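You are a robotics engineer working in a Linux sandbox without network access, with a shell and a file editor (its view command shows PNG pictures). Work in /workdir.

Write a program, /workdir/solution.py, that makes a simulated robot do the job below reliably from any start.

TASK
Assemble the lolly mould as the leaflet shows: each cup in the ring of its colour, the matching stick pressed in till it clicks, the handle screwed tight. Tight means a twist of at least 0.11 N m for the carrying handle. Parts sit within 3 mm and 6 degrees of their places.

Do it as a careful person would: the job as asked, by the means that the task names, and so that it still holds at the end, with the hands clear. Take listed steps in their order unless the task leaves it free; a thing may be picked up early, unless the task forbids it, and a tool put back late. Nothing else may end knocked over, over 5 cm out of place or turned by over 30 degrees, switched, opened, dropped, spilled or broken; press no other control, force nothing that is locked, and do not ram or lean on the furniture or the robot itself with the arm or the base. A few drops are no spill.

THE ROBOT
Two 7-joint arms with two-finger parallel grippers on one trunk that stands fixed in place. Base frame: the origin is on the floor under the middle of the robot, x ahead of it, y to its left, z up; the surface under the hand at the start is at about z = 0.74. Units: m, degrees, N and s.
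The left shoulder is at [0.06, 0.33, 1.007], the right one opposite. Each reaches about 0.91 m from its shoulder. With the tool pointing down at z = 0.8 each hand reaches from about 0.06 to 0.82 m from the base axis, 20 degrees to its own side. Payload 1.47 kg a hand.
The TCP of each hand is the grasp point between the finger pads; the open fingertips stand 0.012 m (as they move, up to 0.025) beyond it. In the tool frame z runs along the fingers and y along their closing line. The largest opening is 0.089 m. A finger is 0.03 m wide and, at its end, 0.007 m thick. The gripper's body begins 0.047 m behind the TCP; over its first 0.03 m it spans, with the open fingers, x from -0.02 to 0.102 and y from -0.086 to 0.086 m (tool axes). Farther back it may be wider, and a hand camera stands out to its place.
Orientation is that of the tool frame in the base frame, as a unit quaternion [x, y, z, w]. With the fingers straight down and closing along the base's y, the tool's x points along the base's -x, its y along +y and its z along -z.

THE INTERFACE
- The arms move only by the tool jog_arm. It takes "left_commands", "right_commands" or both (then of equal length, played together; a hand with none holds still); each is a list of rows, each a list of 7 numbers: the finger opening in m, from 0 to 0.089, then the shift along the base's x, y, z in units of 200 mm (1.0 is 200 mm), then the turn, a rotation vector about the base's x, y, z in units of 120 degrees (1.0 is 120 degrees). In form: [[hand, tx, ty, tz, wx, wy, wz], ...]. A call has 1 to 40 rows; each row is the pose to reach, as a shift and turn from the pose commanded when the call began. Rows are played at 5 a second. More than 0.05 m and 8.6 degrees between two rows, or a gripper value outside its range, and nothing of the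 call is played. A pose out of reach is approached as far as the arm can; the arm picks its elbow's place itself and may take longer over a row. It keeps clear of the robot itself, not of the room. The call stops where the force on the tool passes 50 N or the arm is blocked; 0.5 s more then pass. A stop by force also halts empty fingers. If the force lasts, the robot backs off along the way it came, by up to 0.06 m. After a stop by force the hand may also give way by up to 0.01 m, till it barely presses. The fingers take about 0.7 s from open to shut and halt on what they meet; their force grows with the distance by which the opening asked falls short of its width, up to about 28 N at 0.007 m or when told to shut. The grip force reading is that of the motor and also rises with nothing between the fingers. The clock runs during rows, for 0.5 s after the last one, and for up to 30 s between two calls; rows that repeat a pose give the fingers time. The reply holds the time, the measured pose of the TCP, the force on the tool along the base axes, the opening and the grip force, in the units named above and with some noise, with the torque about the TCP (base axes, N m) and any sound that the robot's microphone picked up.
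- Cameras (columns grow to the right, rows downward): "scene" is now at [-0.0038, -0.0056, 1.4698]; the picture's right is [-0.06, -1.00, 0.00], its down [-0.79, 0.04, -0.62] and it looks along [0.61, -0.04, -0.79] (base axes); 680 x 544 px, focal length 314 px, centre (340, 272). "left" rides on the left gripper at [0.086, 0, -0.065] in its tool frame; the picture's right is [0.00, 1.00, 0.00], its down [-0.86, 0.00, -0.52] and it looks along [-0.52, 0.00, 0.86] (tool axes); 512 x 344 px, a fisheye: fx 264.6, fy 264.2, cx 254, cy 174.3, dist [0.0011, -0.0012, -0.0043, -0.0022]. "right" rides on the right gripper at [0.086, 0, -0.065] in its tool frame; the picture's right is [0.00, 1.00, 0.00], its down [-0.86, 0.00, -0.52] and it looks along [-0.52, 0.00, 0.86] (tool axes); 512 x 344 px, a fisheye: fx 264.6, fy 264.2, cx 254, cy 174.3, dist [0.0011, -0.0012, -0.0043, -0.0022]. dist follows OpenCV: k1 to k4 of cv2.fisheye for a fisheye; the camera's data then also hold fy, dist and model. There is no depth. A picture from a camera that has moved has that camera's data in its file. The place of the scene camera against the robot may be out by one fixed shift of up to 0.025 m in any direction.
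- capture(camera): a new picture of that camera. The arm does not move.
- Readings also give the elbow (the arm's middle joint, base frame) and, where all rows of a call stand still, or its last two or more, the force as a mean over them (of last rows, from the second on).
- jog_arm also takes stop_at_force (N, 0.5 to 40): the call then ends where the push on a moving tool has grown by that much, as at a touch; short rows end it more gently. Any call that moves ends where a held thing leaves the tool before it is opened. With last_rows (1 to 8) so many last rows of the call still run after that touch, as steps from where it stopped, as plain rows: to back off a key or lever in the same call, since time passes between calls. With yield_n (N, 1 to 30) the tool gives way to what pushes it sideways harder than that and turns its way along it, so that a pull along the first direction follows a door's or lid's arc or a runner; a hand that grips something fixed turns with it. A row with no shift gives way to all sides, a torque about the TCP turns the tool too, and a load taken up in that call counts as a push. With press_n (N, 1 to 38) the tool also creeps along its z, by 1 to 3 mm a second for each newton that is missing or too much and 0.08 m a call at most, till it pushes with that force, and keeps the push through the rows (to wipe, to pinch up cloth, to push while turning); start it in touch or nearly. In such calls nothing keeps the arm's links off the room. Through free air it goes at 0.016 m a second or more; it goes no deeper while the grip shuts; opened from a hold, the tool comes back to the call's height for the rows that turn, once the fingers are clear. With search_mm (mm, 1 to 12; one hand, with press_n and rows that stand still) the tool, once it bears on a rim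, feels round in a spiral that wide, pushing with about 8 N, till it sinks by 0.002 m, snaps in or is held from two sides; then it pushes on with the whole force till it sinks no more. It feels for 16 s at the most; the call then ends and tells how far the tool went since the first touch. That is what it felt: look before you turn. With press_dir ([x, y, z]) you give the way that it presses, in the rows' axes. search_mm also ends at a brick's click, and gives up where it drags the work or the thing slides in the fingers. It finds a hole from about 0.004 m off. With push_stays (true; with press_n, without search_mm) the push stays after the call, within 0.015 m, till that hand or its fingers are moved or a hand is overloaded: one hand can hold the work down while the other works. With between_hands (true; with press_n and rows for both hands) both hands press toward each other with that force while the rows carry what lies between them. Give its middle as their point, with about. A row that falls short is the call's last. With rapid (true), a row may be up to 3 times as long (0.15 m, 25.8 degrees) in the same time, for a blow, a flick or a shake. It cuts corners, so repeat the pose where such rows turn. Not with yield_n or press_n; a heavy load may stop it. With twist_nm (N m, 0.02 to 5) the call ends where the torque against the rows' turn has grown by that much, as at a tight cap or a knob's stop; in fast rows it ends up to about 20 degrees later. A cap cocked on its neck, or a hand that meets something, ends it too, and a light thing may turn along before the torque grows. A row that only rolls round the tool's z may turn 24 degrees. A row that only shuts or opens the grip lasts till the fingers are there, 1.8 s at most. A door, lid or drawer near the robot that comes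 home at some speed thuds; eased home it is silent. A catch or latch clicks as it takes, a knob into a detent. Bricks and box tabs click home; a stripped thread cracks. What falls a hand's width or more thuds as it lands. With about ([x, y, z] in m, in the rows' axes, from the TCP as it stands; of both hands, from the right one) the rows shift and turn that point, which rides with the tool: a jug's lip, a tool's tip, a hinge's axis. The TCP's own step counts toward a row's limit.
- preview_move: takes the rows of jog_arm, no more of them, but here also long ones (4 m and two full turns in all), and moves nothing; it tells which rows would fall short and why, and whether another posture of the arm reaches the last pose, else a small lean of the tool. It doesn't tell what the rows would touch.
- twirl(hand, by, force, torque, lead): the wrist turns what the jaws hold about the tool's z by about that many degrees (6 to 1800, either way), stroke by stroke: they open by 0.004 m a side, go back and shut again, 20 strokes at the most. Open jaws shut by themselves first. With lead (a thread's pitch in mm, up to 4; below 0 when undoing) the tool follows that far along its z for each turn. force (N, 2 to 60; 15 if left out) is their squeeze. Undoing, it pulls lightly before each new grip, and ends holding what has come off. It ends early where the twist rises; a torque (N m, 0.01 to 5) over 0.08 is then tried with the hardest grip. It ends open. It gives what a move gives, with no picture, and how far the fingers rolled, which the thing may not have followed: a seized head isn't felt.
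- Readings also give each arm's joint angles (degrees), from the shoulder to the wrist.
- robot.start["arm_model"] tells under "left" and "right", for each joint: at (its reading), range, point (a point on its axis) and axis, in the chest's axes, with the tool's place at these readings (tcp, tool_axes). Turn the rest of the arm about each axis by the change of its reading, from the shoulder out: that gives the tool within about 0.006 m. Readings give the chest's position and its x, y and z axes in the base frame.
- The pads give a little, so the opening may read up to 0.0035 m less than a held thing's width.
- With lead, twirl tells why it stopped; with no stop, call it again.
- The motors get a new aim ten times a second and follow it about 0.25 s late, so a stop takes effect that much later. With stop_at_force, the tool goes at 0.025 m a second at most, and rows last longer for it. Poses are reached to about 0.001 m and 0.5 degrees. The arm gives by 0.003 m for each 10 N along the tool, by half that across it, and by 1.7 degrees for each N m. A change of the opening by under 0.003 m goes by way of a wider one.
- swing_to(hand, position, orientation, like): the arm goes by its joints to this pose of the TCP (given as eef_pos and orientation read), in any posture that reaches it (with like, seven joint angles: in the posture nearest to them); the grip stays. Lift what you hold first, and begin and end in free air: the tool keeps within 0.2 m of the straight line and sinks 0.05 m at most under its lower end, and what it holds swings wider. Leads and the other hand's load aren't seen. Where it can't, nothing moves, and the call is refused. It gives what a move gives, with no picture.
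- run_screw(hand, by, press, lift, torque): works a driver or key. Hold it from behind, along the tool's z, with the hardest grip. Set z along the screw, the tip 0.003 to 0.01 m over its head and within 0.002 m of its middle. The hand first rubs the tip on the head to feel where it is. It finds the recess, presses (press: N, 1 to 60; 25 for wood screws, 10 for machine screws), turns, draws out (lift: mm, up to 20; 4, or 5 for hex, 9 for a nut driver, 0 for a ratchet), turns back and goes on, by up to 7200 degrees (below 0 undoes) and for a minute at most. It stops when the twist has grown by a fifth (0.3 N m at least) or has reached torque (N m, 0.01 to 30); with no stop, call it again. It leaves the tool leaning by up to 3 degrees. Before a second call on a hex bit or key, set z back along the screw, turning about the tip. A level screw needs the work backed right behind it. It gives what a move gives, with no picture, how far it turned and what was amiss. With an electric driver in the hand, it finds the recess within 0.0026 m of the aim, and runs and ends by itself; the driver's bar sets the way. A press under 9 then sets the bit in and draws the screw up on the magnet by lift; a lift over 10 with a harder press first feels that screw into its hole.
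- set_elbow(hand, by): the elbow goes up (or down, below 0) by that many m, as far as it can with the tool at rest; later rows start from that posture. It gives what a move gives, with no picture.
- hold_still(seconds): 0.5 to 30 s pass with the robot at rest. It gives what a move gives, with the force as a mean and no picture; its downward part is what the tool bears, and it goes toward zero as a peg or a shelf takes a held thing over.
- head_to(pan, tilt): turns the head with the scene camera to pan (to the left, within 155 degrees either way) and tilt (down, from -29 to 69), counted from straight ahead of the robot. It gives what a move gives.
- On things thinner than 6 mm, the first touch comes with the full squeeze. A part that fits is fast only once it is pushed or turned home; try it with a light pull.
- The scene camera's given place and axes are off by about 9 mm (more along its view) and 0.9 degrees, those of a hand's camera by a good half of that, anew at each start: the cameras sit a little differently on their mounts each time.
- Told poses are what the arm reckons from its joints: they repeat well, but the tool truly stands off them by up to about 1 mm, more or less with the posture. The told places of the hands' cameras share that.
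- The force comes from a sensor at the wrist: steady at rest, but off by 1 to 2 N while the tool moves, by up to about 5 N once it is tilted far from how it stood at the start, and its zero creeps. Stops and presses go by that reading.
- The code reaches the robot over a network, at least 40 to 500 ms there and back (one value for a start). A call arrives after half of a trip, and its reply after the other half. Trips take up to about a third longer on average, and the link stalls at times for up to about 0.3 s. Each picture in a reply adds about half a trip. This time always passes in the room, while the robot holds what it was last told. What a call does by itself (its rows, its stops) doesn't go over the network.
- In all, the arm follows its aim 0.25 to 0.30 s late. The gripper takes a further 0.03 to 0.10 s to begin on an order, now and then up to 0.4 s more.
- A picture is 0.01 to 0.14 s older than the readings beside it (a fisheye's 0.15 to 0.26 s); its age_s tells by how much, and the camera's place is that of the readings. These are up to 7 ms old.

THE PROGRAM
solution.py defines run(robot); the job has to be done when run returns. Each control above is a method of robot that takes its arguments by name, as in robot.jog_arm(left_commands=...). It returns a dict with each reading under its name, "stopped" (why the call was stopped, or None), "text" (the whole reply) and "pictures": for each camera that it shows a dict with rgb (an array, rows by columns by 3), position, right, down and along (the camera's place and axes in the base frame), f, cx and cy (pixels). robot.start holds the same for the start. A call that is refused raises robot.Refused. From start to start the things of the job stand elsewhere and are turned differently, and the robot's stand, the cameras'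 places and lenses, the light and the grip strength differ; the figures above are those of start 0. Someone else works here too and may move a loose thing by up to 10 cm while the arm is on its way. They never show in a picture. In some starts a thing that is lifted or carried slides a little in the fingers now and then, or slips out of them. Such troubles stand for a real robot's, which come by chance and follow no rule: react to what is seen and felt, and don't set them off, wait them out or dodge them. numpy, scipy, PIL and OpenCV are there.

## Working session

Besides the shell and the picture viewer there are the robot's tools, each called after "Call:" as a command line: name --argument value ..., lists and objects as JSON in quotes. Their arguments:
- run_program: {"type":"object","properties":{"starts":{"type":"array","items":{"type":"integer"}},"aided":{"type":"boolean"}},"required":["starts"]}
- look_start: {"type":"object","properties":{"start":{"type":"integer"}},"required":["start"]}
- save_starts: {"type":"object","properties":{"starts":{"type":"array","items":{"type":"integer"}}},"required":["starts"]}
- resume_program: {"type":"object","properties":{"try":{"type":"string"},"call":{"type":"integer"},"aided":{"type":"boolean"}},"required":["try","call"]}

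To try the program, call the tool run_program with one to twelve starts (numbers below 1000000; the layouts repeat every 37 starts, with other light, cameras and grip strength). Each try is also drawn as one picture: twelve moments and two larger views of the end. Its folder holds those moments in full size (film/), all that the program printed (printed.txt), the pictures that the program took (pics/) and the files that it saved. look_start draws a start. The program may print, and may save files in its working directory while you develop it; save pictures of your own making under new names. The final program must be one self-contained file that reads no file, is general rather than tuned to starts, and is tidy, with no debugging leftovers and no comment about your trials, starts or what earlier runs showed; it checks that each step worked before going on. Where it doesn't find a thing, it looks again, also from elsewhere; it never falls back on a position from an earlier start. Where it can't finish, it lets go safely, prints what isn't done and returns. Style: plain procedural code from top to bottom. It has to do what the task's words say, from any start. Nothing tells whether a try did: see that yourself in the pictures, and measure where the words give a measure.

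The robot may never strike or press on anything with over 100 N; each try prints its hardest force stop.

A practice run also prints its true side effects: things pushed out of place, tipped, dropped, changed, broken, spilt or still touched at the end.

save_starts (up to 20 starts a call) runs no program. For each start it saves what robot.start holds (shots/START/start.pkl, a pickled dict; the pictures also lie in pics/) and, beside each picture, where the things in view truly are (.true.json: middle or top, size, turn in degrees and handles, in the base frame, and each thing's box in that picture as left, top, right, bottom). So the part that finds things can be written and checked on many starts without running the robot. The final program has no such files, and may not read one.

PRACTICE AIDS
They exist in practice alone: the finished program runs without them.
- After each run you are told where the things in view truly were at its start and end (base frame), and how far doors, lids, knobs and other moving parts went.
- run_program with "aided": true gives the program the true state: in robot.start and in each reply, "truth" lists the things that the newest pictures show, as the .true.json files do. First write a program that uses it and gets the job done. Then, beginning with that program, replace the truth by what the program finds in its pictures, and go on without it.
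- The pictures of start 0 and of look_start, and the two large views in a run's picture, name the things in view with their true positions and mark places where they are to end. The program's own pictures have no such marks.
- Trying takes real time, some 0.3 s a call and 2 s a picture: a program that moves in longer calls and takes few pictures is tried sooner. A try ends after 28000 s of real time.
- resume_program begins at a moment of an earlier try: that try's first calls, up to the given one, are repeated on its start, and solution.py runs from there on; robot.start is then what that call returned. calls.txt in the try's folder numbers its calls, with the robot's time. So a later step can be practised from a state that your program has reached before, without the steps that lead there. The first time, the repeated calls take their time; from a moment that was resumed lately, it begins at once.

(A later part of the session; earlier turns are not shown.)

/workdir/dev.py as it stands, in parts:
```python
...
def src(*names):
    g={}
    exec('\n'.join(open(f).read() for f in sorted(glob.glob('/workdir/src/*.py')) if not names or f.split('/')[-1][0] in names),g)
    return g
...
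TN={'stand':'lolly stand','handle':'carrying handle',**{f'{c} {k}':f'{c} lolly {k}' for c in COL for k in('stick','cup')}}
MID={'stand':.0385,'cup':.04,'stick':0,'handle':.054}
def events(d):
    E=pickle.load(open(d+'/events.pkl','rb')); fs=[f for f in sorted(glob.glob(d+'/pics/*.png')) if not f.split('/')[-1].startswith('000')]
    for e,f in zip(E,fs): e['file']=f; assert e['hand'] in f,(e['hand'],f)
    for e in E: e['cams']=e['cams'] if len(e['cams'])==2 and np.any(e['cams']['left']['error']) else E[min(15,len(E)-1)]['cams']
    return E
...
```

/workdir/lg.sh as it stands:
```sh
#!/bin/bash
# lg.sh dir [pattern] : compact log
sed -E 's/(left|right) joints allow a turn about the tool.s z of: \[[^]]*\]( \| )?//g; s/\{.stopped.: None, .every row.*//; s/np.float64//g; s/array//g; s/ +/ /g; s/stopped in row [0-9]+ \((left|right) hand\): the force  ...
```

```bash
cd /workdir; cat src/e_plan.py
```

```text
# ---------------------------------------------------------------- planning
# Obstacles are upright columns (x, y, radius, top), as the hand always comes straight down.
# A plan holds a part's name, the hand, the stance of the grasp, the height on the part that is
# gripped, the part's pose in the hand, the goal and the stance there.

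def home_pose(name, stand):
    """Where a part is put: a cup into its ring, a stick into its cup, the handle onto its stud."""
    offset = np.zeros(3) if name == "handle" else ring_offset(name.split()[0])
    return compose(stand, (offset + HOME[kind_of(name)] * UP, np.eye(3)))


def columns(name, pose):
    if name == "stand":
        (x, y, z), rings = pose[0], [pose[0] + pose[1] @ ring_offset(colour) for colour in COLOURS]
        return ([(x, y, STAND_RADIUS, z + CUP_SEAT), (x, y, 0.04, z + RING_TOP), (x, y, 0.012, z + HUB_TOP)]
                + [(*ring[:2], 0.0234, ring[2] + RING_TOP) for ring in rings])
    slant = np.hypot(*pose[1][:2, 2])
    return [(*along(pose, height)[:2], radius, along(pose, height)[2] + radius * slant)
            for height, radius in DISCS[kind_of(name)]]


def block_columns(board, sticks):
    """The drying block, as far as the sticks that stand in it tell of it."""
    places = [relative(board, pose)[0] for pose in sticks if is_upright(pose) and abs(pose[0][2] - BLOCK_Z) < 0.005]
    if not places:
        return []
    low, high = np.add([np.min(places, axis=0), np.max(places, axis=0)], BLOCK_MARGINS)
    points = box_points((*low[:2] + 0.01, 0), (*high[:2] - 0.01, 0), 0.016).reshape(-1, 3)
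    return [(*(board[0] + board[1] @ point)[:2], 0.0125, BLOCK_Z) for point in points]


def leaflet_columns(board):
    """The leaflet, which leans behind the board."""
    return [(*(board[0] + board[1] @ (0.225 + behind, aside, 0))[:2], 0.02, TABLE_Z + 0.04 + 2 * behind)
            for behind in np.arange(0, 0.11, 0.025) for aside in np.arange(0.04, 0.46, 0.025)]


def obstacles(job, without):
    """All columns but those of the named things. They shrink with each time that no way was found."""
    found = job["block"] + leaflet_columns(job["board"]) + [
        column for name, pose in job["things"].items() if name not in without for column in columns(name, pose)]
    return np.array(found) - job["impasses"] * np.array([0, 0, 0.003, 0.001])


@functools.cache
def hand_points(gap):
    return np.vstack([box_points(*box, 0.008).reshape(-1, 3) for box in finger_boxes(gap)]
                     + [box_points(*box, 0.018).reshape(-1, 3) for box in BODY_BOXES])


def clearance(stance, gap, blockers):
    """The least distance between the hand and the columns; height counts fourfold."""
    origin, axes = tool_pose(stance)
    points = origin + hand_points(round(gap, 3)) @ axes.T
    headroom = points[hand_points(round(gap, 3))[:, 2] < -0.04, 2].min() - BOARD_Z
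    near = blockers[np.hypot(*(blockers[:, :2] - origin[:2]).T) - blockers[:, 2] < 0.16]
    points = points[points[:, 2] < near[:, 3].max(initial=0) + 0.01]
    aside = np.hypot(points[:, :1] - near[:, 0], points[:, 1:2] - near[:, 1]) - near[:, 2]
    return np.maximum(aside, 4 * (points[:, 2:] - near[:, 3])).min(initial=headroom)


def stance_cost(hand, stance, gap, blockers, top=TRAVEL_Z):
    cost = strain(hand, stance, top) + abs(stance[4]) / 100 + (stance[4] / 55) ** 2
    if cost < np.inf:
        room = clearance(stance, gap, blockers)
        cost += 4 * ramp(room, 0.016, 0.002) ** 2 if room > 0.002 else np.inf
    return cost


def tip_drop(gap, lean):
    """How far the lowest corner of a finger lies under the TCP."""
    return tip_reach(gap) * np.cos(np.radians(lean)) + 0.015 * abs(np.sin(np.radians(lean)))


def lowest_tcp(job, point, gap, lean):
    """The least height of the TCP at which the fingers stay off the table and the board."""
    floor = BOARD_Z if inset(job["board"], point) > -0.04 else TABLE_Z
    return floor + 0.002 + tip_drop(gap, lean)


def swings(hand, point):
    return outward(hand, point) + np.arange(-WIDEST_TURN, WIDEST_TURN + 1, 15)


def stands_on_end(pose):
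    return abs(pose[1][2, 2]) > 0.99


def grasp_stance(job, name, pose, hold, swing, lean):
    """The stance that has the TCP at `hold` on a thing, with the fingers off whatever it rests on."""
    point, width = along(pose, hold), width_at(name, hold)
    point[2] = max(point[2], lowest_tcp(job, point, width, lean))
    if not stands_on_end(pose) and lowest(name, pose) > BOARD_Z + 0.005:
        point[2] = max(point[2], lowest(name, pose) + 0.003 + tip_drop(width, lean))
    return np.r_[point, swing, lean]


def grasp_opening(name, pose, hold, stance):
    """The opening at which the fingers pass a thing, which may lie askew between them."""
    sine = abs(tool_pose(stance)[1][:, 1] @ pose[1][:, 2])
    return min(WIDE_OPEN, (width_at(name, hold) + 0.03 * sine) / np.sqrt(1 - sine ** 2) + ROOM_TO_GRASP)


def pinched(tool, pose, hold):
    """A thing's pose in the hand once the closing fingers have centred it and turned it square."""
    within = relative(tool, pose)
    axes = axes_along(within[1][:, 2] * (1, 0, 1))
    return along(within, hold) * (1, 0, 1) - hold * axes[:, 2], axes


def grasp_choices(job, name, pose, hand):
    """Ways to grasp a thing, each as (extra cost, hold, swing, lean); askew only after an impasse."""
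    if stands_on_end(pose):
        sign = np.sign(pose[1][2, 2])
        tips = TIPS[kind_of(name)] if sign > 0 else 0.022
        return [(0, tips + sign * tip_drop(width_at(name, tips + sign * 0.02), lean), swing, sign * lean)
                for swing in swings(hand, pose[0]) for lean in (0, 12, 24, 36, 48)]
    out, askews = outward(hand, pose[0]), (0, -25, 25, -45, 45) if job["impasses"] else (0,)
    return [(rank + abs(askew) / 2, hold, out + wrap(bearing(pose[1][:, 2]) + flip + askew - out), lean)
            for rank, hold in enumerate(HOLDS[kind_of(name)]) for flip in (0, 180)
            for askew in askews for lean in range(-45, 56, 5)]


def grasps(job, name, pose):
    """Plans, as yet without a goal, for each grasp of a thing that has room and is within reach."""
    if job["load"]:
        return [{**job["load"], "cost": 0, "grasp": hand_stance(job, job["load"]["hand"])}]
    blockers, found = obstacles(job, [name]), []
    top = TRAVEL_Z if abs(pose[1][2, 2]) > 0.5 else HOVER_Z
    for hand in HANDS:
        for cost, hold, swing, lean in grasp_choices(job, name, pose, hand):
            grasp = grasp_stance(job, name, pose, hold, swing, lean)
            cost += stance_cost(hand, grasp, grasp_opening(name, pose, hold, grasp), blockers, top)
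            if cost < np.inf:
                found.append({"cost": cost, "name": name, "hand": hand, "grasp": grasp, "hold": hold,
                              "held": pinched(tool_pose(grasp), pose, hold), "misfits": 0})
    return found


def upright_lean(plan):
    """The lean of the hand at which the held part is upright."""
    axis = plan["held"][1][:, 2]
    return np.degrees(np.arctan2(axis[0], -axis[2]))


def place_stance(job, plan, goal, swing):
    """The stance at which the held part is at a goal: (point, tilt toward the camera's side)."""
    point, tilt = goal
    lean = wrap(upright_lean(plan) - tilt)
    carried = compose(tool_pose((0, 0, 0, swing, lean)), plan["held"])
    if tilt == 0:
        return np.r_[point - carried[0], swing, lean]
    z = max(point[2] - lowest(plan["name"], carried), lowest_tcp(job, point, grip_width(plan), lean))
    return np.r_[(point - along(carried, 0.04))[:2], z, swing, lean]


def grip_width(plan):
    return width_at(plan["name"], plan["hold"])


def place_cost(job, plan, stance, blockers):
    if stance[2] < lowest_tcp(job, stance[:3], grip_width(plan), stance[4]) - 0.002:
        return np.inf
    return stance_cost(plan["hand"], stance, grip_width(plan) + ROOM_TO_LET_GO, blockers)


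def places(job, plan, goal, blockers):
    """The few cheapest ways to set the held part down at a goal."""
    found = []
    for swing in swings(plan["hand"], goal[0]):
        stance = place_stance(job, plan, goal, swing)
        cost = place_cost(job, plan, stance, blockers)
        if goal[1] != 0:  # a lying part is easiest to stand up with its top toward the robot
            top = compose(tool_pose(stance), plan["held"])[1][:, 2]
            cost += 6 * ramp(abs(wrap(bearing(top) - 180)), 30, 120)
        if cost < np.inf:
            found.append((cost, stance, goal))
    return sorted(found, key=lambda entry: entry[0])[:3]


def plans(job, name, pose, goals):
    """Ways to bring a part from a pose to one of the goals."""
    blockers, best, found = obstacles(job, [name]), {}, []
    for plan in grasps(job, name, pose):
        key = (plan["hand"], plan["hold"], round(upright_lean(plan) / 2))
        if key not in best:
            best[key] = [way for goal in goals for way in places(job, plan, goal, blockers)]
        found += [{**plan, "cost": plan["cost"] + cost + abs(place[3] - plan["grasp"][3]) / 400,
                   "place": place, "goal": goal} for cost, place, goal in best[key]]
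    return found


def free_spots(job, name, radius):
    """A few level spots with room round them, within easy reach and well apart."""
    points = box_points((0.34, -0.3, 0), (0.64, 0.3, 0), 0.02).reshape(-1, 3)
    blockers = obstacles(job, [name])
    room = (np.hypot(points[:, :1] - blockers[:, 0], points[:, 1:2] - blockers[:, 1]) - blockers[:, 2]).min(axis=1)
    level = np.array([abs(inset(job["board"], point)) > radius + 0.012
                      and inset(job["board"], point) > -0.14 for point in points])
    merit = np.minimum(room, 0.12) - 0.15 * np.hypot(points[:, 0] - 0.48, points[:, 1])
    spots = []
    for k in np.argsort(-merit):
        if level[k] and room[k] > radius + 0.025 and all(np.hypot(*(points[k] - s)[:2]) > 0.09 for s in spots):
            spots.append(points[k] + ground(job["board"], points[k]) * UP)
    return spots[:5]


def plans_home(job, name, pose):
    goal = (home_pose(name, job["things"]["stand"])[0], 0)
    return [{**plan, "cost": plan["cost"] + 3.5 * plan["misfits"], "home": True}
            for plan in plans(job, name, pose, [goal])]


def plans_standing(job, name, pose):
    """Ways to stand a part up at a spot from which it can be taken home."""
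    spots = [] if kind_of(name) == "stick" else free_spots(job, name, 0.015)
    goals = [(spot, 0) for spot in spots if plans_home({**job, "load": None}, name, (spot, np.eye(3)))]
    return [{**plan, "cost": plan["cost"] + 5, "home": False} for plan in plans(job, name, pose, goals)]


def plans_lying(job, name, pose):
    """Ways to lay a part down so that it can then be taken home or stood up."""
    goals = [(spot, sign * LYING_TILT[kind_of(name)]) for spot in free_spots(job, name, 0.05) for sign in (-1, 1)]
    afterwards, handy, found = {**job, "load": None, "impasses": 0}, {}, []
    for plan in sorted(plans(job, name, pose, goals), key=lambda plan: plan["cost"]):
        laid = compose(tool_pose(plan["place"]), plan["held"])
        key = (*plan["goal"][0], round(bearing(laid[1][:, 2]) / 10))
        if key not in handy and len(handy) < 20 and sum(handy.values()) < 3:
            onward = plans_home(afterwards, name, laid) or plans_standing(afterwards, name, laid)
            handy[key] = any(way["cost"] < 10 for way in onward)
        if handy.get(key):
            found.append({**plan, "cost": plan["cost"] + 14, "home": False})
    return found


def first_workable(job, found):
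    """The cheapest of these plans that the arm can follow, as it is or from an easy posture, or None."""
    refused = []
    for plan in sorted(found, key=lambda plan: plan["cost"] + job["setbacks"][plan["name"]]):
        hand, stances = plan["hand"], [plan["grasp"], plan["place"]]
        course = np.r_[100 * HANDS.index(hand), plan["grasp"][3:], plan["place"][3:], 500 * plan["grasp"][:2]]
        if len(refused) < 25 and all(abs(course - other).max() > 12 for other in refused):
            take_turn(job, hand)
            if not job["load"] and not can_visit(job, hand, stances):
                park(job, hand)
            if can_visit(job, hand, stances):
                return plan
            refused.append(course)
    return None


def choose_plan(job, names):
    """A plan for one of these parts: straight home if that is easy, else by way of a better place."""
    found = []
    for planner, dearest in ((plans_home, 6), (plans_standing, 14), (plans_lying, np.inf)):
        found += [plan for name in names for plan in planner(job, name, job["things"][name])]
        plan = first_workable(job, [plan for plan in found if plan["cost"] < dearest])
        if plan:
            return plan
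    return None


def screwing_strain(hand, stand_point):
    """The arm's strain as it comes down upright over the handle on a stand at this point."""
    over = np.r_[stand_point[:2], stand_point[2] + 0.23, outward(hand, stand_point), 0]
    return arm_strain(hand, over)


def stand_spot(job):
    """The nearest spot to which the stand can be moved so that it stands firm and within reach."""
    start = np.r_[job["things"]["stand"][0][:2], BOARD_Z]
    blockers = obstacles(job, ["stand", *job["done"]])

    def room(point):
        return (np.hypot(*(blockers[:, :2] - point[:2]).T) - blockers[:, 2]).min() - STAND_RADIUS

    for shift in sorted(box_points((-0.16, -0.16, 0), (0.16, 0.16, 0), 0.01).reshape(-1, 3), key=np.linalg.norm):
        spot, spare = start + shift, 0.012 if shift.any() else 0
        firm = not -STAND_RADIUS - spare < inset(job["board"], spot) < 0.045 + 2 * spare
        near = any(screwing_strain(hand, spot + spare * heading(outward(hand, spot))) < np.inf for hand in HANDS)
        if firm and near and all(room(start + share * shift) >= min(room(start), 0.008)
                                 for share in (0.25, 0.5, 0.75, 1)):
            return np.r_[spot[:2], ground(job["board"], spot)]
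    return None
```

```bash
cd /workdir; ./lg.sh runs/012_start20 '.' 230 | awk '/PLAN 472/{p=1} p{print; n++} n>22{exit}'; echo ......; ./lg.sh runs/012_start20 '.' 230 | awk '/PLAN 3 .*orange stick/{p=1} p{print; n++} n>34{exit}'
```

```text
PLAN 472 {'cost': (0.45), 'name': 'orange stick', 'hand': 'right', 'grasp': ([ 0.6 , -0.1863, 0.8495, 29.9 , 12. ]), 'hold': (0.039557335377038705), 'misfits': 0, 'place': ([ 0.6503, 0.0432, 0.8706, 32.3024, 11.9782]), 
 #271 t532 r n17 p[0.6006, -0.1863, 0.9094] F[0.4, 0.2, 0.5] T0.0 g0.0316 e1.28 j[7, 13, 8, 115, 2, 41, -18] 
 #272 pic 74 right
TRACK orange stick 0.68 [ 0.5997 -0.1876 0.81 ] tilt 0.0 ERR [-1.3 -0.6 -0. ] ttilt 0
 #273 t534 r n2 p[0.5991, -0.1877, 0.8898] F[0.8, -0.4, 0.5] T0.01 g0.0316 e1.28 j[7, 14, 8, 116, 2, 39, -18] 
 #274 t536 r n10 sf5 p[0.6001, -0.1876, 0.8494] F[0.9, -0.4, 0.7] T0.03 g0.0316 e1.27 j[7, 18, 7, 118, 2, 33, -17] 
 #275 t538 r n2 p[0.6004, -0.1876, 0.8495] F[0.7, -0.3, 0.4] T0.01 g0.0151 e1.27 j[7, 18, 7, 118, 2, 32, -17] 
 #276 t539 r n4 p[0.6, -0.1871, 0.9094] F[0.7, 0.0, 0.3] T0.0 g0.0151 e1.28 j[7, 13, 8, 115, 2, 41, -17] 
 #277 t542 r n12 p[0.6503, 0.0428, 1.0004] F[0.8, -0.2, 0.0] T0.01 g0.0151 e1.21 j[25, 38, 12, 62, -8, 68, 4] 
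 #278 pic 75 right
LOAD orange stick like 0.4 0.69 moved [-1.2 0.4 0.2] axis [ 0.32 -0.005 -0.948] [0.649 0.0415 0.9604] tilt 6.4 ERR [-3. -2.5 -0.6] ttilt 0 | prior [-2.3 -1.5 -0.1] ttilt 0
TSTAND 0.59 [0.6064 0.0847 0.7865] tilt 0.1 ERR [-0.6 -0.3 -0.5] ttilt 0 yaw 16.9 -163.0
AIM [ 0.6476 0.0426 0.8709 32.3024 18.6393]
 #279 t545 r n6 p[0.6479, 0.0426, 0.9389] F[0.7, 0.0, 0.3] T0.01 g0.0151 e1.22 j[23, 33, 12, 82, -9, 47, 5] 
 #280 pic 76 right
LOAD orange stick like 0.2 0.39 moved [ 3.2 0. -5.6] axis [ 0.316 -0.006 -0.949] [0.6514 0.0444 0.9053] tilt 0.2 ERR [-1.6 -0.6 5.3] ttilt 6 | prior [-2.8 -1.3 -1. ] ttilt 6
TSTAND 0.58 [0.6062 0.0848 0.7864] tilt 0.1 ERR [-0.8 -0.2 -0.6] ttilt 0 yaw 16.9 -163.0
SETBACK the orange stick can't be put in the way it is held now last like 0.6845950322647065 sup 0.5791530686447716
WORK BGYbgopry cpu 114
PLAN 0 None
PLAN 0 None
PLAN 0 None
SETBACK no way was found to bring in the orange stick last like 0.6845950322647065 sup 0.5791530686447716
......
PLAN 3 {'cost': (6.44), 'name': 'orange stick', 'hand': 'right', 'grasp': ([ 0.3299, -0.5998, 1.0504, -45.178 , 0. ]), 'hold': (0.039557335377038705), 'misfits': 1, 'place': ([ 0.6471, 0.0437, 0.8646, 17.3615, 18.4424]), 
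 #304 t604 r n21 p[0.6469, 0.0434, 0.9994] F[0.8, -0.3, 0.6] T0.02 g0.0148 e1.23 j[20, 33, 20, 74, -19, 58, 26] 
 #305 pic 88 right
LOAD orange stick like 0.64 0.71 moved [0. 0. 0.] axis [ 0.316 -0.006 -0.949] [0.6506 0.0442 0.9657] tilt 0.3 ERR [-1.4 0.2 4.7] ttilt 7 | prior [-1.4 0.2 4.7] ttilt 7
TSTAND 0.59 [0.6062 0.0852 0.7865] tilt 0.0 ERR [-0.8 0.2 -0.5] ttilt 0 yaw 16.9 -163.0
AIM [ 0.6462 0.0435 0.8646 17.3615 18.4424]
 #306 t607 r n6 p[0.6465, 0.0432, 0.933] F[0.6, -0.1, 0.6] T0.01 g0.0148 e1.22 j[20, 35, 18, 82, -21, 48, 28] 
 #307 pic 89 right
LOAD orange stick like 0.3 0.36 moved [0. 0. 0.] axis [ 0.316 -0.006 -0.949] [0.6506 0.0439 0.8994] tilt 0.6 ERR [-1.4 -0.1 4.4] ttilt 7 | prior [-1.4 -0.1 4.4] ttilt 7
TSTAND 0.55 [0.6061 0.0852 0.7865] tilt 0.0 ERR [-0.9 0.2 -0.5] ttilt 0 yaw 16.8 -163.0
AIM [ 0.6461 0.0434 0.8646 17.3615 18.4424]
 #308 t608 r n2 p[0.6457, 0.0442, 0.9332] F[0.3, 0.1, 0.1] T0.0 g0.0148 e1.22 j[20, 35, 18, 81, -20, 49, 28] 
 #309 t612 r n14 sf5 p[0.6467, 0.0429, 0.8724] F[0.6, -0.1, 1.3] T0.0 g0.0148 e1.20 j[21, 39, 16, 85, -23, 41, 30] 
 #310 t614 r n8 sf12 p[0.6474, 0.0451, 0.8714] F[0.4, -0.4, 2.4] T0.01 g0.0148 e1.20 j[22, 39, 16, 85, -23, 41, 30] FSTOP
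 #311 t624 r n3 {'press_n': 18, 'press_dir': [0, 0, -1], 'search_mm': 3} p[0.6465, 0.0439, 0.87] F[0.0, -0.5, 2.7] T0.0 g0.0148 e1.20 j[21, 40, 16, 84, -22, 43, 29] the right tool went since the first touch: [-0.0009, -0.0015, -0.
 #312 t626 r n2 p[0.6474, 0.0437, 0.8731] F[0.7, -0.3, -0.1] T0.01 g0.0148 e1.20 j[21, 40, 16, 83, -22, 44, 29] 
 #313 t627 r n10 sf3 p[0.6459, 0.0437, 0.8711] F[-1.1, -0.6, 1.3] T0.01 g0.0148 e1.20 j[22, 39, 16, 84, -22, 43, 29] FSTOP
 #314 t628 r n3 p[0.6471, 0.0438, 0.8736] F[-2.7, -1.6, 0.7] T0.03 g0.0148 e1.20 j[21, 38, 16, 85, -22, 41, 30] 
 #315 t629 r n10 sf3 p[0.6474, 0.0439, 0.8737] F[-2.2, -1.0, 1.0] T0.02 g0.0148 e1.20 j[21, 39, 16, 85, -22, 42, 30] FSTOP
 #316 t630 r n2 p[0.6481, 0.0437, 0.8737] F[0.7, -0.1, 0.3] T0.02 g0.0245 e1.20 j[22, 39, 16, 85, -22, 41, 30] 
 #317 t632 r n4 p[0.6488, 0.044, 0.9237] F[0.6, -0.1, 0.5] T0.01 g0.0245 e1.22 j[21, 36, 17, 82, -20, 47, 28] 
WORK BGOYbgopry cpu 131
 #318 preview ['right_commands'] every row is in reach
 #319 preview ['right_commands'] every row is in reach
PLAN 201 {'cost': (0.87), 'name': 'purple stick', 'hand': 'right', 'grasp': ([ 0.7202, -0.1859, 0.851 , 42.3114, 24. ]), 'hold': (0.04092564874612793), 'misfits': 0, 'place': ([ 0.6198, 0.1436, 0.8719, 40.2342, 24.0084]), 
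 #320 t636 r n15 p[0.7202, -0.1863, 0.9113] F[0.4, -0.1, 0.5] T0.03 g0.0316 e1.23 j[-11, 32, 25, 94, 0, 37, -34] 
 #321 pic 90 right
TRACK purple stick 0.83 [ 0.7209 -0.1874 0.8101] tilt 0.0 ERR [-0.1 -0.4 0.1] ttilt 0
 #322 t637 r n2 p[0.7211, -0.187, 0.8907] F[0.5, -0.1, 0.5] T0.02 g0.0316 e1.22 j[-12, 34, 25, 95, 1, 34, -36] 
 #323 t640 r n9 sf5 p[0.7203, -0.1871, 0.8512] F[0.7, 0.3, 0.6] T0.02 g0.0316 e1.21 j[-10, 37, 24, 96, -1, 29, -35] 
 #324 t641 r n2 p[0.7203, -0.1871, 0.8512] F[0.8, 0.1, 0.5] T0.02 g0.0148 e1.21 j[-10, 37, 24, 96, -1, 29, -35] 
 #325 t642 r n4 p[0.7205, -0.1874, 0.9118] F[0.6, -0.1, 0.1] T0.03 g0.0148 e1.23 j[-11, 32, 25, 94, 1, 37, -35] 
 #326 t646 r n15 p[0.62, 0.1436, 0.9994] F[0.7, -0.1, 0.5] T0.02 g0.0148 e1.21 j[27, 37, 21, 70, -16, 51, 8] 
 #327 pic 91 right
LOAD purple stick like 0.36 0.36 moved [0. 0. 0.] axis [ 0.406 -0. -0.914] [0.6203 0.1435 0.9583] tilt 0.4 ERR [-0.7 -0.5 0.3] ttilt 0 | prior [-0.7 -0.5 0.3] ttilt 0
```

```bash
cd /workdir; cat src/b_vision.py
```

```text
# ---------------------------------------------------------------- pictures

def colour_cast(rgb):
    """The camera's tint, taken from the whitest things in its picture."""
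    pixels = rgb.reshape(-1, 3).astype(np.float32)
    weakest = pixels.min(axis=1)
    unclipped = pixels.max(axis=1) < 254
    chosen = unclipped & (weakest >= np.percentile(weakest[unclipped], 90))
    white = np.median(pixels[chosen], axis=0)
    return white / white.max()


def look_maps(rgb):
    """For each look, how much each pixel of a white-balanced picture has it, from 0 to 1."""
    hue, saturation, value = cv2.split(cv2.cvtColor(cv2.GaussianBlur(rgb, (0, 0), 0.6),
                                                    cv2.COLOR_RGB2HSV))
    maps = {}
    for colour, (middle, width, least) in PAINT.items():
        maps[colour] = (ramp(abs(wrap(hue - middle)), width + 3, width - 3)
                        * ramp(saturation, least - 0.1, least + 0.1)
                        * ramp(saturation * value, 0.05, 0.11))
    maps["black"] = ramp(value, 0.56, 0.40) * ramp(saturation * value, 0.13, 0.07)
    maps["white"] = ramp(saturation, 0.22, 0.12) * ramp(value, 0.4, 0.55)
    maps["wood"] = ramp(saturation, 0.12, 0.22) * ramp(abs(hue - 32), 16, 10)
    return maps


def make_view(picture, camera, fingers):
    """A picture with its look maps.

    `camera` holds that camera's tint and mounting error, `fingers` the points of the hand's fingers.
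    """
    rgb = picture["rgb"].astype(np.float32) / camera["cast"]
    rgb = (rgb / np.percentile(rgb.max(axis=2), 85)).astype(np.float32)
    told = np.column_stack([picture["right"], picture["down"], picture["along"]])
    return masked({"rgb": rgb, "maps": look_maps(rgb), "camera": camera, "fingers": fingers,
                   "told": (np.array(picture["position"], float), told),
                   "focal": np.array([picture["f"], picture["fy"]]),
                   "centre": np.array([picture["cx"], picture["cy"]]),
                   "dist": np.array(picture["dist"], float)})


def eye(view):
    """The camera's pose, corrected for its mounting error."""
    error = view["camera"]["error"]
    return compose(view["told"], (error[:3], spin(error[3:])))


def project(view, points):
    """Pixels of points in a fisheye picture, and which of them are in open view."""
    origin, axes = eye(view)
    local = (points - origin) @ axes
    side = np.hypot(local[..., 0], local[..., 1]) + 1e-9
    off_axis = np.arctan2(side, local[..., 2])
    square = np.minimum(off_axis, 1.3) ** 2
    k1, k2, k3, k4 = view["dist"]
    bent = off_axis * (1 + square * (k1 + square * (k2 + square * (k3 + square * k4))))
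    pixels = view["centre"] + view["focal"] * local[..., :2] * (bent / side)[..., None]
    rows, columns = view["open"].shape
    seen = view["open"][np.clip(pixels[..., 1], 0, rows - 1).astype(int),
                        np.clip(pixels[..., 0], 0, columns - 1).astype(int)]
    return pixels, (seen > 0) & (off_axis < 1.04)


def masked(view, lumps=()):
    """The view without its border, the fingers and these lumps of points."""
    view = {**view, "open": np.pad(np.ones(np.subtract(view["rgb"].shape[:2], 8), np.uint8), 4)}
    for points in (*view["fingers"], *lumps):
        hull = cv2.convexHull(project(view, points)[0].round().astype(np.int32))
        cv2.fillConvexPoly(view["open"], hull, 0)
        cv2.polylines(view["open"], [hull], True, 0, 5)
    return view


def bulk(name, pose):
    """A part as lumps of points."""
    circle = np.array([heading(turn) for turn in range(0, 360, 20)])
    return [pose[0] + np.vstack([(radius + 0.001) * circle + height * UP for radius, height in profile]) @ pose[1].T
            for *_, profile in bare_pieces(name)]


def sample(image, pixels):
    """Interpolated values of an image at a two-dimensional array of pixels."""
    return cv2.remap(image, pixels.astype(np.float32), None, cv2.INTER_LINEAR,
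                     borderMode=cv2.BORDER_REPLICATE)


# ---------------------------------------------------------------- fitting shapes to edges

def outline(profile, viewpoint, spacing):
    """Points on the silhouette of a turned shape and their outward normals, in its own frame."""
    corners = np.array(profile, float)
    sides = np.roll(corners, -1, axis=0) - corners
    facing = np.column_stack([sides[:, 1], -sides[:, 0]]) / np.hypot(*sides.T)[:, None]
    points, normals = [], []
    for i, (radius, height) in enumerate(corners):
        before, after = facing[i - 1], facing[i]
        if radius > 0 and before[0] * after[1] > before[1] * after[0]:
            turn = np.linspace(0, 2 * np.pi, int(2 * np.pi * radius / spacing) + 6, endpoint=False)
            outward = np.column_stack([np.cos(turn), np.sin(turn), 0 * turn])
            rim = radius * outward + height * UP
            first, second = (n[0] * outward + n[1] * UP for n in (before, after))
            seen = [((viewpoint - rim) * n).sum(axis=1)[:, None] for n in (first, second)]
            on_edge = (seen[0] * seen[1] < 0)[:, 0]
            points.append(rim[on_edge])
            normals.append((abs(seen[1]) * first + abs(seen[0]) * second)[on_edge])
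        if abs(after[0]) < 0.1 or radius + corners[(i + 1) % len(corners), 0] == 0:
            continue
        cosine = ((radius + sides[i, 0] / sides[i, 1] * (viewpoint[2] - height))
                  / (np.hypot(*viewpoint[:2]) + 1e-9))
        if abs(cosine) < 1:
            count = int(np.hypot(*sides[i]) / spacing) + 1
            line = corners[i] + sides[i] * ((np.arange(count) + 0.5) / count)[:, None]
            for sign in (-1, 1):
                outward = heading(bearing(viewpoint) + sign * np.degrees(np.arccos(cosine)))
                points.append(line[:, :1] * outward + line[:, 1:] * UP)
                normals.append(np.tile(after[0] * outward + after[1] * UP, (count, 1)))
    normals = np.vstack(normals)
    return np.vstack(points), normals / np.linalg.norm(normals, axis=1)[:, None]


def edge_offsets(view, look, pixels, directions, reach):
    """How many pixels out the nearest edge of that look lies, and how clear it is (0 to 1)."""
    steps = np.arange(-reach - 3, reach + 3.01, 0.5)
    lines = pixels[:, None] + directions[:, None] * steps[:, None]
    slope = -ndimage.gaussian_filter1d(sample(view["rgb"], lines), 1.2, axis=1, order=1)
    change = np.linalg.norm(slope, axis=2)
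    middle = slice(6, -6)
    if look == "steel":
        wood, white = (sample(view["maps"][backdrop], lines) for backdrop in ("wood", "white"))
        beyond = np.maximum(wood[:, 10:-2] - wood[:, 2:-10], np.minimum(white[:, 9:-3], white[:, 12:]))
        clear = ramp(change[:, middle], 0.006, 0.03) * beyond.clip(0.3)
    elif look == "mouth":  # the inside of a cup is darker than its rim
        light = np.log(sample(view["rgb"], lines).sum(axis=2) + 0.05)
        clear = ramp(light[:, 9:-3] - light[:, 3:-9], 0.05, 0.4)
    else:
        have = sample(view["maps"][look], lines)
        clear = np.maximum(have[:, 2:-10], have[:, 4:-8]) - np.minimum(have[:, 8:-4], have[:, 10:-2])
    peak = (change[:, middle] >= change[:, 5:-7]) & (change[:, middle] > change[:, 7:-5])
    merit = peak * clear * np.sqrt(change[:, middle]) / (1 + (steps[middle] / reach) ** 2)
    best = merit.argmax(axis=1)
    row = np.arange(len(best))
    low, top, high = (change[row, best + 6 + k] for k in (-1, 0, 1))
    offsets = steps[best + 6] + 0.25 * (high - low) / np.maximum(2 * top - low - high, 1e-6)
    found = merit[row, best] > 0
    return np.where(found, offsets, 0), found * ramp(clear[row, best], 0.15, 0.6)


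def board_outline(viewpoint):
    """Points on the silhouette of the board and their outward normals, in its own frame."""
    points, normals = [], []
    for corner, following in zip(BOARD, BOARD[1:] + BOARD[:1]):
        line = np.linspace((*corner, 0), (*following, 0), 60)[2:-2]
        outward = np.cross(unit(line[1] - line[0]), UP)
        points.append(line + (TABLE_Z - BOARD_Z) * UP * ((viewpoint - line[0]) @ outward > 0))
        normals.append(np.tile(outward, (len(line), 1)))
    return np.vstack(points), np.vstack(normals)


def mouth(viewpoint, spacing):
    """The near half of a cup's inner rim and its outward normals, in the cup's frame."""
    outward = np.array([heading(turn) for turn in np.arange(0, 360, np.degrees(spacing / MOUTH_RADIUS))])
    rim = MOUTH_RADIUS * outward + CUP_HEIGHT * UP
    near = ((viewpoint - rim) * outward).sum(axis=1) > 0
    return rim[near], outward[near]


def silhouettes(shape, pose, view):
    """The edges of each piece of a thing in a picture, without those that another piece overlaps.

    Each entry holds the look, points, normals, pixels and the pixels' shift per metre along the normals.
    """
    origin, axes = pose
    viewpoint = axes.T @ (eye(view)[0] - origin)
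    spacing = 2.5 * np.linalg.norm(viewpoint - 0.05 * UP) / view["focal"][0]
    found, covers = [], {}
    for piece, (look, offset, profile) in enumerate(shape):
        edges = {look: board_outline(viewpoint) if profile is BOARD else outline(profile, viewpoint - offset, spacing)}
        if profile is CUP and unit(viewpoint - offset - CUP_HEIGHT * UP)[2] > 0.3:
            edges["mouth"] = mouth(viewpoint - offset, spacing)
        for edge, (points, normals) in edges.items():
            points, normals = origin + (points + offset) @ axes.T, normals @ axes.T
            pixels, seen = project(view, points)
            if profile is CUP and axes[2, 2] > 0.9:
                seen &= points[:, 2] > BOARD_Z + 0.022  # the foot of a standing cup mirrors the ground
            if edge == look and profile[0][0] == 0 and len(shape) > 1:
                covers[piece] = ConvexHull(pixels, qhull_options="QJ").equations
            shift = (project(view, points + 1e-4 * normals)[0] - pixels) / 1e-4
            found.append((piece, seen, edge, points, normals, pixels, shift))
    for piece, seen, _, _, _, pixels, _ in found:
        for sides in (covers[other] for other in covers if other != piece):
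            seen &= (pixels @ sides[:, :2].T + sides[:, 2]).max(axis=1) > 1.5
    return [(edge, *(column[seen] for column in columns)) for _, seen, edge, *columns in found if seen.any()]


def match(shape, pose, view, reach):
    """A thing's outline against one picture: points, normals, pixels per metre, offsets, clarity."""
    found = [(np.zeros((0, 3)), np.zeros((0, 3)), np.zeros(0), np.zeros(0), np.zeros(0))]
    for look, points, normals, pixels, shift in silhouettes(shape, pose, view):
        scale = np.linalg.norm(shift, axis=1)
        found.append((points, normals, scale,
                      *edge_offsets(view, look, pixels, shift / scale[:, None], reach)))
    return [np.concatenate(column) for column in zip(*found)]


def support(shape, pose, views, slack=1):
    """The share of a thing's outline that the pictures bear out, to about `slack` pixels."""
    matches = [match(shape, pose, view, 2 * slack) for view in views]
    good = sum((clear * ramp(abs(offsets) / slack, 1.6, 0.8)).sum() for *_, offsets, clear in matches)
    return good / (10 + sum(len(found[0]) for found in matches))


def fill(shape, pose, views):
    """The share of a part's inside that shows its look."""
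    shown = [np.zeros(1)]
    for view in views:
        for look, _, _, pixels, _ in silhouettes(shape, pose, view):
            if look in view["maps"]:
                inward = pixels + np.array([0.2, 0.5, 0.8])[:, None, None] * (pixels.mean(axis=0) - pixels)
                shown.append(sample(view["maps"][look], inward).ravel())
    return np.concatenate(shown).mean()


def likeness(shape, pose, views):
    return support(shape, pose, views) * ramp(fill(shape, pose, views), 0.3, 0.75)


def fit(shape, pose, views, play, frame=np.eye(3), reaches=(8, 6, 4, 3, 2, 2), calibrate=False):
    """Move a thing's pose until its outline lies on the pictures' edges.

    `play` tells how far the given pose may be out: along the axes `frame` (m) and about them
    (degrees). With `calibrate` the cameras' mounting errors are fitted as well.
    """
    cameras = list({id(v["camera"]): v["camera"] for v in views}.values()) if calibrate else []
    mounting = [0.004] * 3 + [0.008] * 3
    stiffness = np.r_[play[:3], np.radians(play[3:]), 0.03, mounting * len(cameras)] ** -2.0
    pivot = along(pose, 0.04)
    first = relative((pivot, np.eye(3)), pose)
    state = np.concatenate([np.zeros(7)] + [camera["error"] for camera in cameras])
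    for reach in reaches:
        rows, offsets, clear = [], [], []
        for view in views:
            points, normals, scale, offset, clarity = match(shape, pose, view, reach)
            row = np.zeros((len(points), len(state)))
            row[:, :3] = normals @ frame
            row[:, 3:6] = np.cross(points - pivot - frame @ state[:3], normals) @ frame
            origin, axes = eye(view)
            for k, camera in enumerate(cameras):
                if view["camera"] is camera:
                    row[:, 7 + 6 * k:10 + 6 * k] = -normals @ axes
                    row[:, 10 + 6 * k:13 + 6 * k] = -np.cross(points - origin, normals) @ axes
            row *= scale[:, None]
            row[:, 6] = 1  # blur makes all edges seem a little farther out or in
            rows.append(row)
            offsets.append(offset - state[6])
            clear.append(clarity * 40 / (40 + len(points)))  # errors along one outline go together
        rows, offsets, clear = np.vstack(rows), np.concatenate(offsets), np.concatenate(clear)
        step = np.zeros(len(state))
        for tolerance in np.geomspace(reach, max(0.6, reach / 5), 4):
            weights = clear / (1 + ((offsets - rows @ step) / tolerance) ** 2) ** 2
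            weighted = rows.T * weights
            step = np.linalg.solve(weighted @ rows + np.diag(stiffness),
                                   weighted @ offsets - stiffness * state)
        state += step
        pose = compose((pivot + frame @ state[:3], spin(frame @ state[3:6])), first)
        for k, camera in enumerate(cameras):
            camera["error"] = state[7 + 6 * k:13 + 6 * k].copy()
    return pose
```

```bash
cd /workdir; ls runs/012_start20/film; cat mont.py; sed -n 1,5p runs/012_start20/printed.txt; grep -A3 "#311" runs/012_start20/log.txt | head -1 | cut -c250-900; python3 - <<'E'
from dev import *
E=events('runs/012_start20')
for e in E[72:]:
    T=e['T']
    print(e['n'],e['hand'],e['load'] and e['load']['name'],[ (k.split()[0],k.split()[-1],T[k]['centre'],T[k]['tilt']) for k in ('orange lolly cup','orange lolly stick') if T[k]['n']==e['n']])
E
```

```text
00_0s.png
01_25s.png
02_52s.png
03_107s.png
04_161s.png
05_210s.png
06_313s.png
07_387s.png
08_479s.png
09_599s.png
10_743s.png
11_906s.png
import sys
from PIL import Image, ImageDraw
# usage: mont.py out scale cols files...
out,scale,cols=sys.argv[1],float(sys.argv[2]),int(sys.argv[3]); fs=sys.argv[4:]
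ims=[]
for f in fs:
    box=None
    if '@' in f: f,b=f.split('@'); box=tuple(map(int,b.split(',')))
    im=Image.open(f).convert('RGB')
    if box: im=im.crop(box)
    im=im.resize((int(im.width*scale),int(im.height*scale)),Image.LANCZOS)
    ImageDraw.Draw(im).text((3,3),f.split('/')[-1],fill=(255,0,255))
    ims.append(im)
w=max(i.width for i in ims);h=max(i.height for i in ims)
W=Image.new('RGB',(w*min(cols,len(ims)),h*((len(ims)+cols-1)//cols)))
for i,im in enumerate(ims): W.paste(im,((i%cols)*w,(i//cols)*h))
W.save(out)
Setback: the blue cup didn't go in
Setback: the orange stick can't be put in the way it is held now
Setback: no way was found to bring in the orange stick
The mould is assembled and its handle is tight.
d: snap | stopped in row 3 (right hand): it sank and bears again, or is held from two sides; the commanded pose is now the measured one
73 right blue stick [('orange', 'cup', [0.652, 0.043, 0.796], 0), ('orange', 'stick', [0.601, -0.187, 0.81], 0)]
74 right None [('orange', 'cup', [0.652, 0.043, 0.796], 0), ('orange', 'stick', [0.601, -0.187, 0.81], 0)]
75 right orange stick [('orange', 'cup', [0.652, 0.043, 0.796], 0), ('orange', 'stick', [0.652, 0.044, 0.961], 0)]
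76 right orange stick [('orange', 'cup', [0.652, 0.043, 0.796], 0), ('orange', 'stick', [0.653, 0.045, 0.9], 6)]
77 left orange stick [('orange', 'cup', [0.652, 0.043, 0.796], 0), ('orange', 'stick', [0.49, -0.111, 0.963], 13)]
78 right orange stick [('orange', 'cup', [0.652, 0.043, 0.796], 0), ('orange', 'stick', [0.49, -0.11, 0.963], 13)]
79 left orange stick [('orange', 'cup', [0.652, 0.043, 0.796], 0), ('orange', 'stick', [0.49, -0.331, 0.962], 13)]
80 right orange stick [('orange', 'cup', [0.652, 0.043, 0.796], 0), ('orange', 'stick', [0.49, -0.331, 0.962], 13)]
81 left orange stick [('orange', 'cup', [0.652, 0.043, 0.796], 0), ('orange', 'stick', [0.714, -0.33, 0.963], 18)]
82 right orange stick [('orange', 'cup', [0.652, 0.043, 0.796], 0), ('orange', 'stick', [0.714, -0.33, 0.964], 18)]
83 left orange stick [('orange', 'cup', [0.652, 0.043, 0.796], 0), ('orange', 'stick', [0.713, -0.111, 0.964], 18)]
84 right orange stick [('orange', 'cup', [0.652, 0.043, 0.796], 0), ('orange', 'stick', [0.713, -0.111, 0.964], 18)]
85 left orange stick [('orange', 'cup', [0.652, 0.043, 0.796], 0), ('orange', 'stick', [0.325, -0.595, 1.012], 12)]
86 left orange stick [('orange', 'cup', [0.652, 0.043, 0.796], 0), ('orange', 'stick', [0.325, -0.595, 1.012], 12)]
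87 left orange stick [('orange', 'cup', [0.652, 0.043, 0.796], 0), ('orange', 'stick', [0.325, -0.595, 1.012], 12)]
88 right orange stick [('orange', 'cup', [0.652, 0.043, 0.796], 0), ('orange', 'stick', [0.652, 0.044, 0.961], 7)]
89 right orange stick [('orange', 'cup', [0.652, 0.043, 0.796], 0), ('orange', 'stick', [0.652, 0.044, 0.895], 7)]
90 right None [('orange', 'cup', [0.652, 0.044, 0.8], 9), ('orange', 'stick', [0.647, 0.043, 0.834], 9)]
91 right purple stick [('orange', 'cup', [0.652, 0.044, 0.8], 9), ('orange', 'stick', [0.647, 0.043, 0.834], 9)]
92 right purple stick [('orange', 'cup', [0.652, 0.044, 0.8], 9), ('orange', 'stick', [0.647, 0.043, 0.834], 9)]
93 right None [('orange', 'cup', [0.652, 0.044, 0.8], 9), ('orange', 'stick', [0.647, 0.043, 0.835], 9)]
94 right red stick [('orange', 'cup', [0.652, 0.044, 0.8], 9), ('orange', 'stick', [0.647, 0.043, 0.834], 9)]
95 right red stick [('orange', 'cup', [0.652, 0.044, 0.8], 9), ('orange', 'stick', [0.647, 0.043, 0.834], 9)]
96 right None [('orange', 'cup', [0.652, 0.044, 0.8], 9), ('orange', 'stick', [0.647, 0.043, 0.834], 9)]
97 right handle [('orange', 'cup', [0.652, 0.044, 0.8], 9), ('orange', 'stick', [0.647, 0.043, 0.834], 9)]
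98 right handle [('orange', 'cup', [0.652, 0.044, 0.8], 9), ('orange', 'stick', [0.647, 0.043, 0.834], 9)]
99 left None [('orange', 'cup', [0.652, 0.044, 0.8], 9), ('orange', 'stick', [0.647, 0.043, 0.834], 9)]
```

```bash
cd /workdir; cat loads.py; cat > sl.py <<'E'
# true in-hand drift of every load, between consecutive pictures (tool frame)
import sys
from dev import *
g=src()
n_loads=0
for d in sys.argv[1:]:
    E=events(d); prev=None; out=[]
    for e in E:
        l=e['load']
        if not l or l['name']=='stand' or l['hand']!=e['hand']: 
            if not l: prev=None
            continue
        t=e['T'].get(TN[l['name']])
        if not t or t['n']!=e['n']: continue
        o,A=e['tool']; c=A.T@(np.array(t['centre'])-o)
        if prev is None or prev[0]!=l['name']:
            n_loads+=1
            pr=g['along'](l['held'],MID[l['name'].split()[-1]]); ax=l['held'][1][:,2]
            tilt0=g['angle_between'](A@ax,g['UP'])
            prev=(l['name'],pr,ax); first=True
        else: first=False
        dd=(c-prev[1])*1000; tp=g['angle_between'](A@prev[2],g['UP'])
        if np.linalg.norm(dd)>2.9 or abs(tp-t['tilt'])>2.5: out.append(f"   pic {e['n']} {l['name']} first={first} d_tool {dd.round(1)} along {dd@prev[2]:.1f} world {(A@dd).round(1)} tilt prior {tp:.1f} true {t['tilt']}")
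    print(d,len(out)); print('\n'.join(out)) if out else None
print(n_loads)
E
python3 sl.py runs/011_* runs/012_* 2>&1 | cut -c1-170
```

```text
import sys,re,glob
for d in sys.argv[1:]:
    for l in open(d+'/log.txt'):
        if l.startswith('LOAD'):
            m=re.search(r'LOAD (.*) like (\S+) (\S+) moved \[(.*?)\].*ERR(\(old\))? \[(.*?)\] ttilt (\S+) \| prior(\(old\))? +\[(.*?)\]',l)
            if not m: print(l); continue
            mv=[float(x) for x in m[4].split()]; e=[float(x) for x in m[6].split()]; p=[float(x) for x in m[9].split()]
            t=re.search(r'tilt (\S+)',l)[1]
            if (max(map(abs,e))>1.8 and not m[5]) or any(mv): print(d[-7:],m[1],m[2],m[3],'moved',mv,'err',e,'prior',p,'tilt',t,m[7],m[5] or '')
runs/011_start0 3
   pic 16 blue cup first=True d_tool [ 0.6 -0.2 -4.6] along 4.6 world [0.6 0.  4.6] tilt prior 0.3 true 0
   pic 17 blue cup first=False d_tool [ 0.7 -0.7 -4.9] along 4.9 world [0.9 0.4 4.9] tilt prior 0.3 true 0
   pic 18 blue cup first=False d_tool [ 0.9 -0.  -5.1] along 5.1 world [ 0.8 -0.3  5.1] tilt prior 0.3 true 1
runs/011_start1 1
   pic 37 orange cup first=True d_tool [-0.6 -0.5 -2.8] along 2.4 world [-1.7  0.6  2.4] tilt prior 0.6 true 1
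runs/011_start12 0
runs/011_start13 0
runs/011_start14 0
runs/011_start17 0
runs/011_start18 0
runs/011_start19 1
   pic 32 blue cup first=False d_tool [1.4 0.2 0.8] along 1.6 world [-0.8  1.3  0.4] tilt prior 86.5 true 84
runs/011_start2 0
runs/011_start23 3
   pic 58 red cup first=True d_tool [ 2.6  1.6 -1.4] along -1.0 world [ 2.9 -1.4 -1. ] tilt prior 0.1 true 3
   pic 59 red cup first=False d_tool [ 2.1  1.8 -1. ] along -0.9 world [ 2.3 -1.6 -0.9] tilt prior 0.2 true 3
   pic 64 blue cup first=True d_tool [ 0.7 -0.2 -3.9] along 2.7 world [-2.5 -0.9  3. ] tilt prior 6.3 true 5
runs/011_start7 2
   pic 44 green cup first=False d_tool [ 2.7 -0.3 -1.1] along -1.0 world [ 2.6 -0.8 -1. ] tilt prior 0.1 true 1
   pic 49 blue cup first=True d_tool [ 3.   0.2 -0.3] along -2.0 world [ 2.2 -0.7 -2. ] tilt prior 0.4 true 1
runs/011_start8 1
   pic 17 red cup first=False d_tool [ 2.6  0.1 -1.5] along 1.5 world [ 2.5 -1.   1.4] tilt prior 0.3 true 0
runs/012_start10 3
   pic 19 blue cup first=True d_tool [-0.2 -0.5 -4.8] along 4.7 world [-0.5  0.1  4.7] tilt prior 0.4 true 1
   pic 20 blue cup first=False d_tool [ 0.2  0.1 -5.6] along 5.6 world [0.2 0.1 5.6] tilt prior 0.5 true 0
   pic 21 blue cup first=False d_tool [ 0.6 -0.1 -5. ] along 5.0 world [0.3 0.5 5. ] tilt prior 0.1 true 0
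runs/012_start11 6
   pic 87 handle first=True d_tool [-7.5 -0.7 -5.6] along 1.4 world [-9.2  0.4  1.5] tilt prior 0.4 true 12
   pic 88 handle first=False d_tool [-7.2 -0.1 -6.1] along 2.0 world [-9.2 -0.2  2. ] tilt prior 0.4 true 12
   pic 89 handle first=False d_tool [-7.6 -0.2 -5.5] along 1.3 world [-9.3 -0.1  1.3] tilt prior 0.1 true 12
   pic 90 handle first=False d_tool [-6.6 -0.5 -5.9] along 2.1 world [-8.6  0.1  2.1] tilt prior 0.2 true 12
   pic 91 handle first=False d_tool [-7.2  0.1 -5.2] along 1.2 world [-8.7 -0.7  1.2] tilt prior 0.1 true 12
   pic 92 handle first=False d_tool [-7.6  0.1 -5.3] along 1.1 world [-9.2 -0.8 -0.8] tilt prior 12.0 true 0
runs/012_start15 8
   pic 49 orange cup first=True d_tool [ 3.3 -0.1 -4.6] along 5.5 world [0.8 1.1 5.5] tilt prior 0.1 true 2
   pic 50 orange cup first=False d_tool [ 3.6 -0.5 -4.5] along 5.5 world [0.6 1.6 5.5] tilt prior 0.1 true 2
   pic 51 orange cup first=False d_tool [ 3.2 -0.9 -4.4] along 5.3 world [0.2 1.5 5.3] tilt prior 0.2 true 3
   pic 52 orange cup first=False d_tool [ 3.1 -0.9 -4.2] along 5.1 world [0.1 1.6 5.1] tilt prior 0.3 true 2
   pic 53 orange cup first=False d_tool [ 3.5 -0.8 -4. ] along 5.0 world [-0.6  1.8  5. ] tilt prior 0.2 true 2
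   pic 54 orange cup first=False d_tool [ 2.7 -0.8 -4.3] along 5.0 world [-0.7  0.9  5. ] tilt prior 0.2 true 2
   pic 92 orange cup first=True d_tool [ 1.1 -0.8 -2.9] along 2.7 world [-1.8 -0.3  2.6] tilt prior 0.7 true 1
   pic 93 orange cup first=False d_tool [ 2.3 -0.8 -2.3] along 3.2 world [-0.8  0.4  3.2] tilt prior 0.2 true 0
runs/012_start16 2
   pic 49 blue stick first=True d_tool [ 0.6 -0.1 -1.7] along 1.8 world [-0.2 -0.1  1.8] tilt prior 0.3 true 3
   pic 50 blue stick first=False d_tool [-0.7 -0.  -1.3] along 0.9 world [-0.7 -0.9  1. ] tilt prior 2.6 true 0
runs/012_start18 2
   pic 185 handle first=True d_tool [-1.  -0.3  1.2] along -0.2 world [-0.1 -0.3 -1.5] tilt prior 84.6 true 81
   pic 186 handle first=False d_tool [-1.6 -0.2  0.7] along -0.9 world [ 0.6 -0.6 -1.6] tilt prior 85.1 true 82
runs/012_start20 3
   pic 69 yellow stick first=True d_tool [ 3.7  0.3 -0.2] along 0.2 world [ 3.6 -1.   0.2] tilt prior 0.4 true 0
   pic 70 yellow stick first=False d_tool [ 3.2  1.3 -0.9] along 0.8 world [ 2.9 -1.9  0.8] tilt prior 0.4 true 0
   pic 84 orange stick first=False d_tool [ 2.7  1.  -0.6] along 1.1 world [ 2.1 -1.   1.9] tilt prior 17.7 true 18
runs/012_start21 4
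   pic 82 purple stick first=False d_tool [-1.9  0.1 -2.2] along 0.7 world [-1.8 -2.   1.1] tilt prior 7.6 true 12
   pic 83 purple stick first=False d_tool [-1.6 -0.4 -1.7] along 0.5 world [-1.9 -1.4  0.3] tilt prior 4.6 true 0
   pic 84 purple stick first=False d_tool [-1.8  0.5 -1.9] along 0.5 world [0.7 0.2 2.6] tilt prior 66.3 true 70
   pic 85 purple stick first=False d_tool [-1.8 -0.2 -1.5] along 0.1 world [ 0.6 -0.6  2.2] tilt prior 66.6 true 71
runs/012_start23 0
runs/012_start3 0
runs/012_start4 2
   pic 31 yellow cup first=True d_tool [ 2.1  0.5 -4.1] along 4.5 world [-0.7  0.6  4.5] tilt prior 0.1 true 1
   pic 32 yellow cup first=False d_tool [ 2.8  0.7 -4.4] along 5.2 world [-0.8  0.   5.2] tilt prior 0.0 true 1
runs/012_start5 6
   pic 70 handle first=True d_tool [ 9.1  0.6 -0.8] along 2.1 world [7.7 4.5 2. ] tilt prior 0.2 true 12
   pic 71 handle first=False d_tool [ 8.7  0.2 -0.4] along 1.6 world [7.3 4.6 1.5] tilt prior 0.2 true 12
   pic 72 handle first=False d_tool [ 8.9  0.8 -0.1] along 1.3 world [7.7 4.2 1.3] tilt prior 0.1 true 13
   pic 73 handle first=False d_tool [ 9.2  1.  -0.8] along 2.1 world [8.1 4.1 2. ] tilt prior 0.1 true 13
   pic 74 handle first=False d_tool [ 9.5  0.6 -0.5] along 1.7 world [7.7 5.2 1.7] tilt prior 0.1 true 13
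   pic 75 handle first=False d_tool [ 9.8  0.8 -0.1] along 1.4 world [8.3 5.2 1.4] tilt prior 0.1 true 12
runs/012_start6 0
331
```

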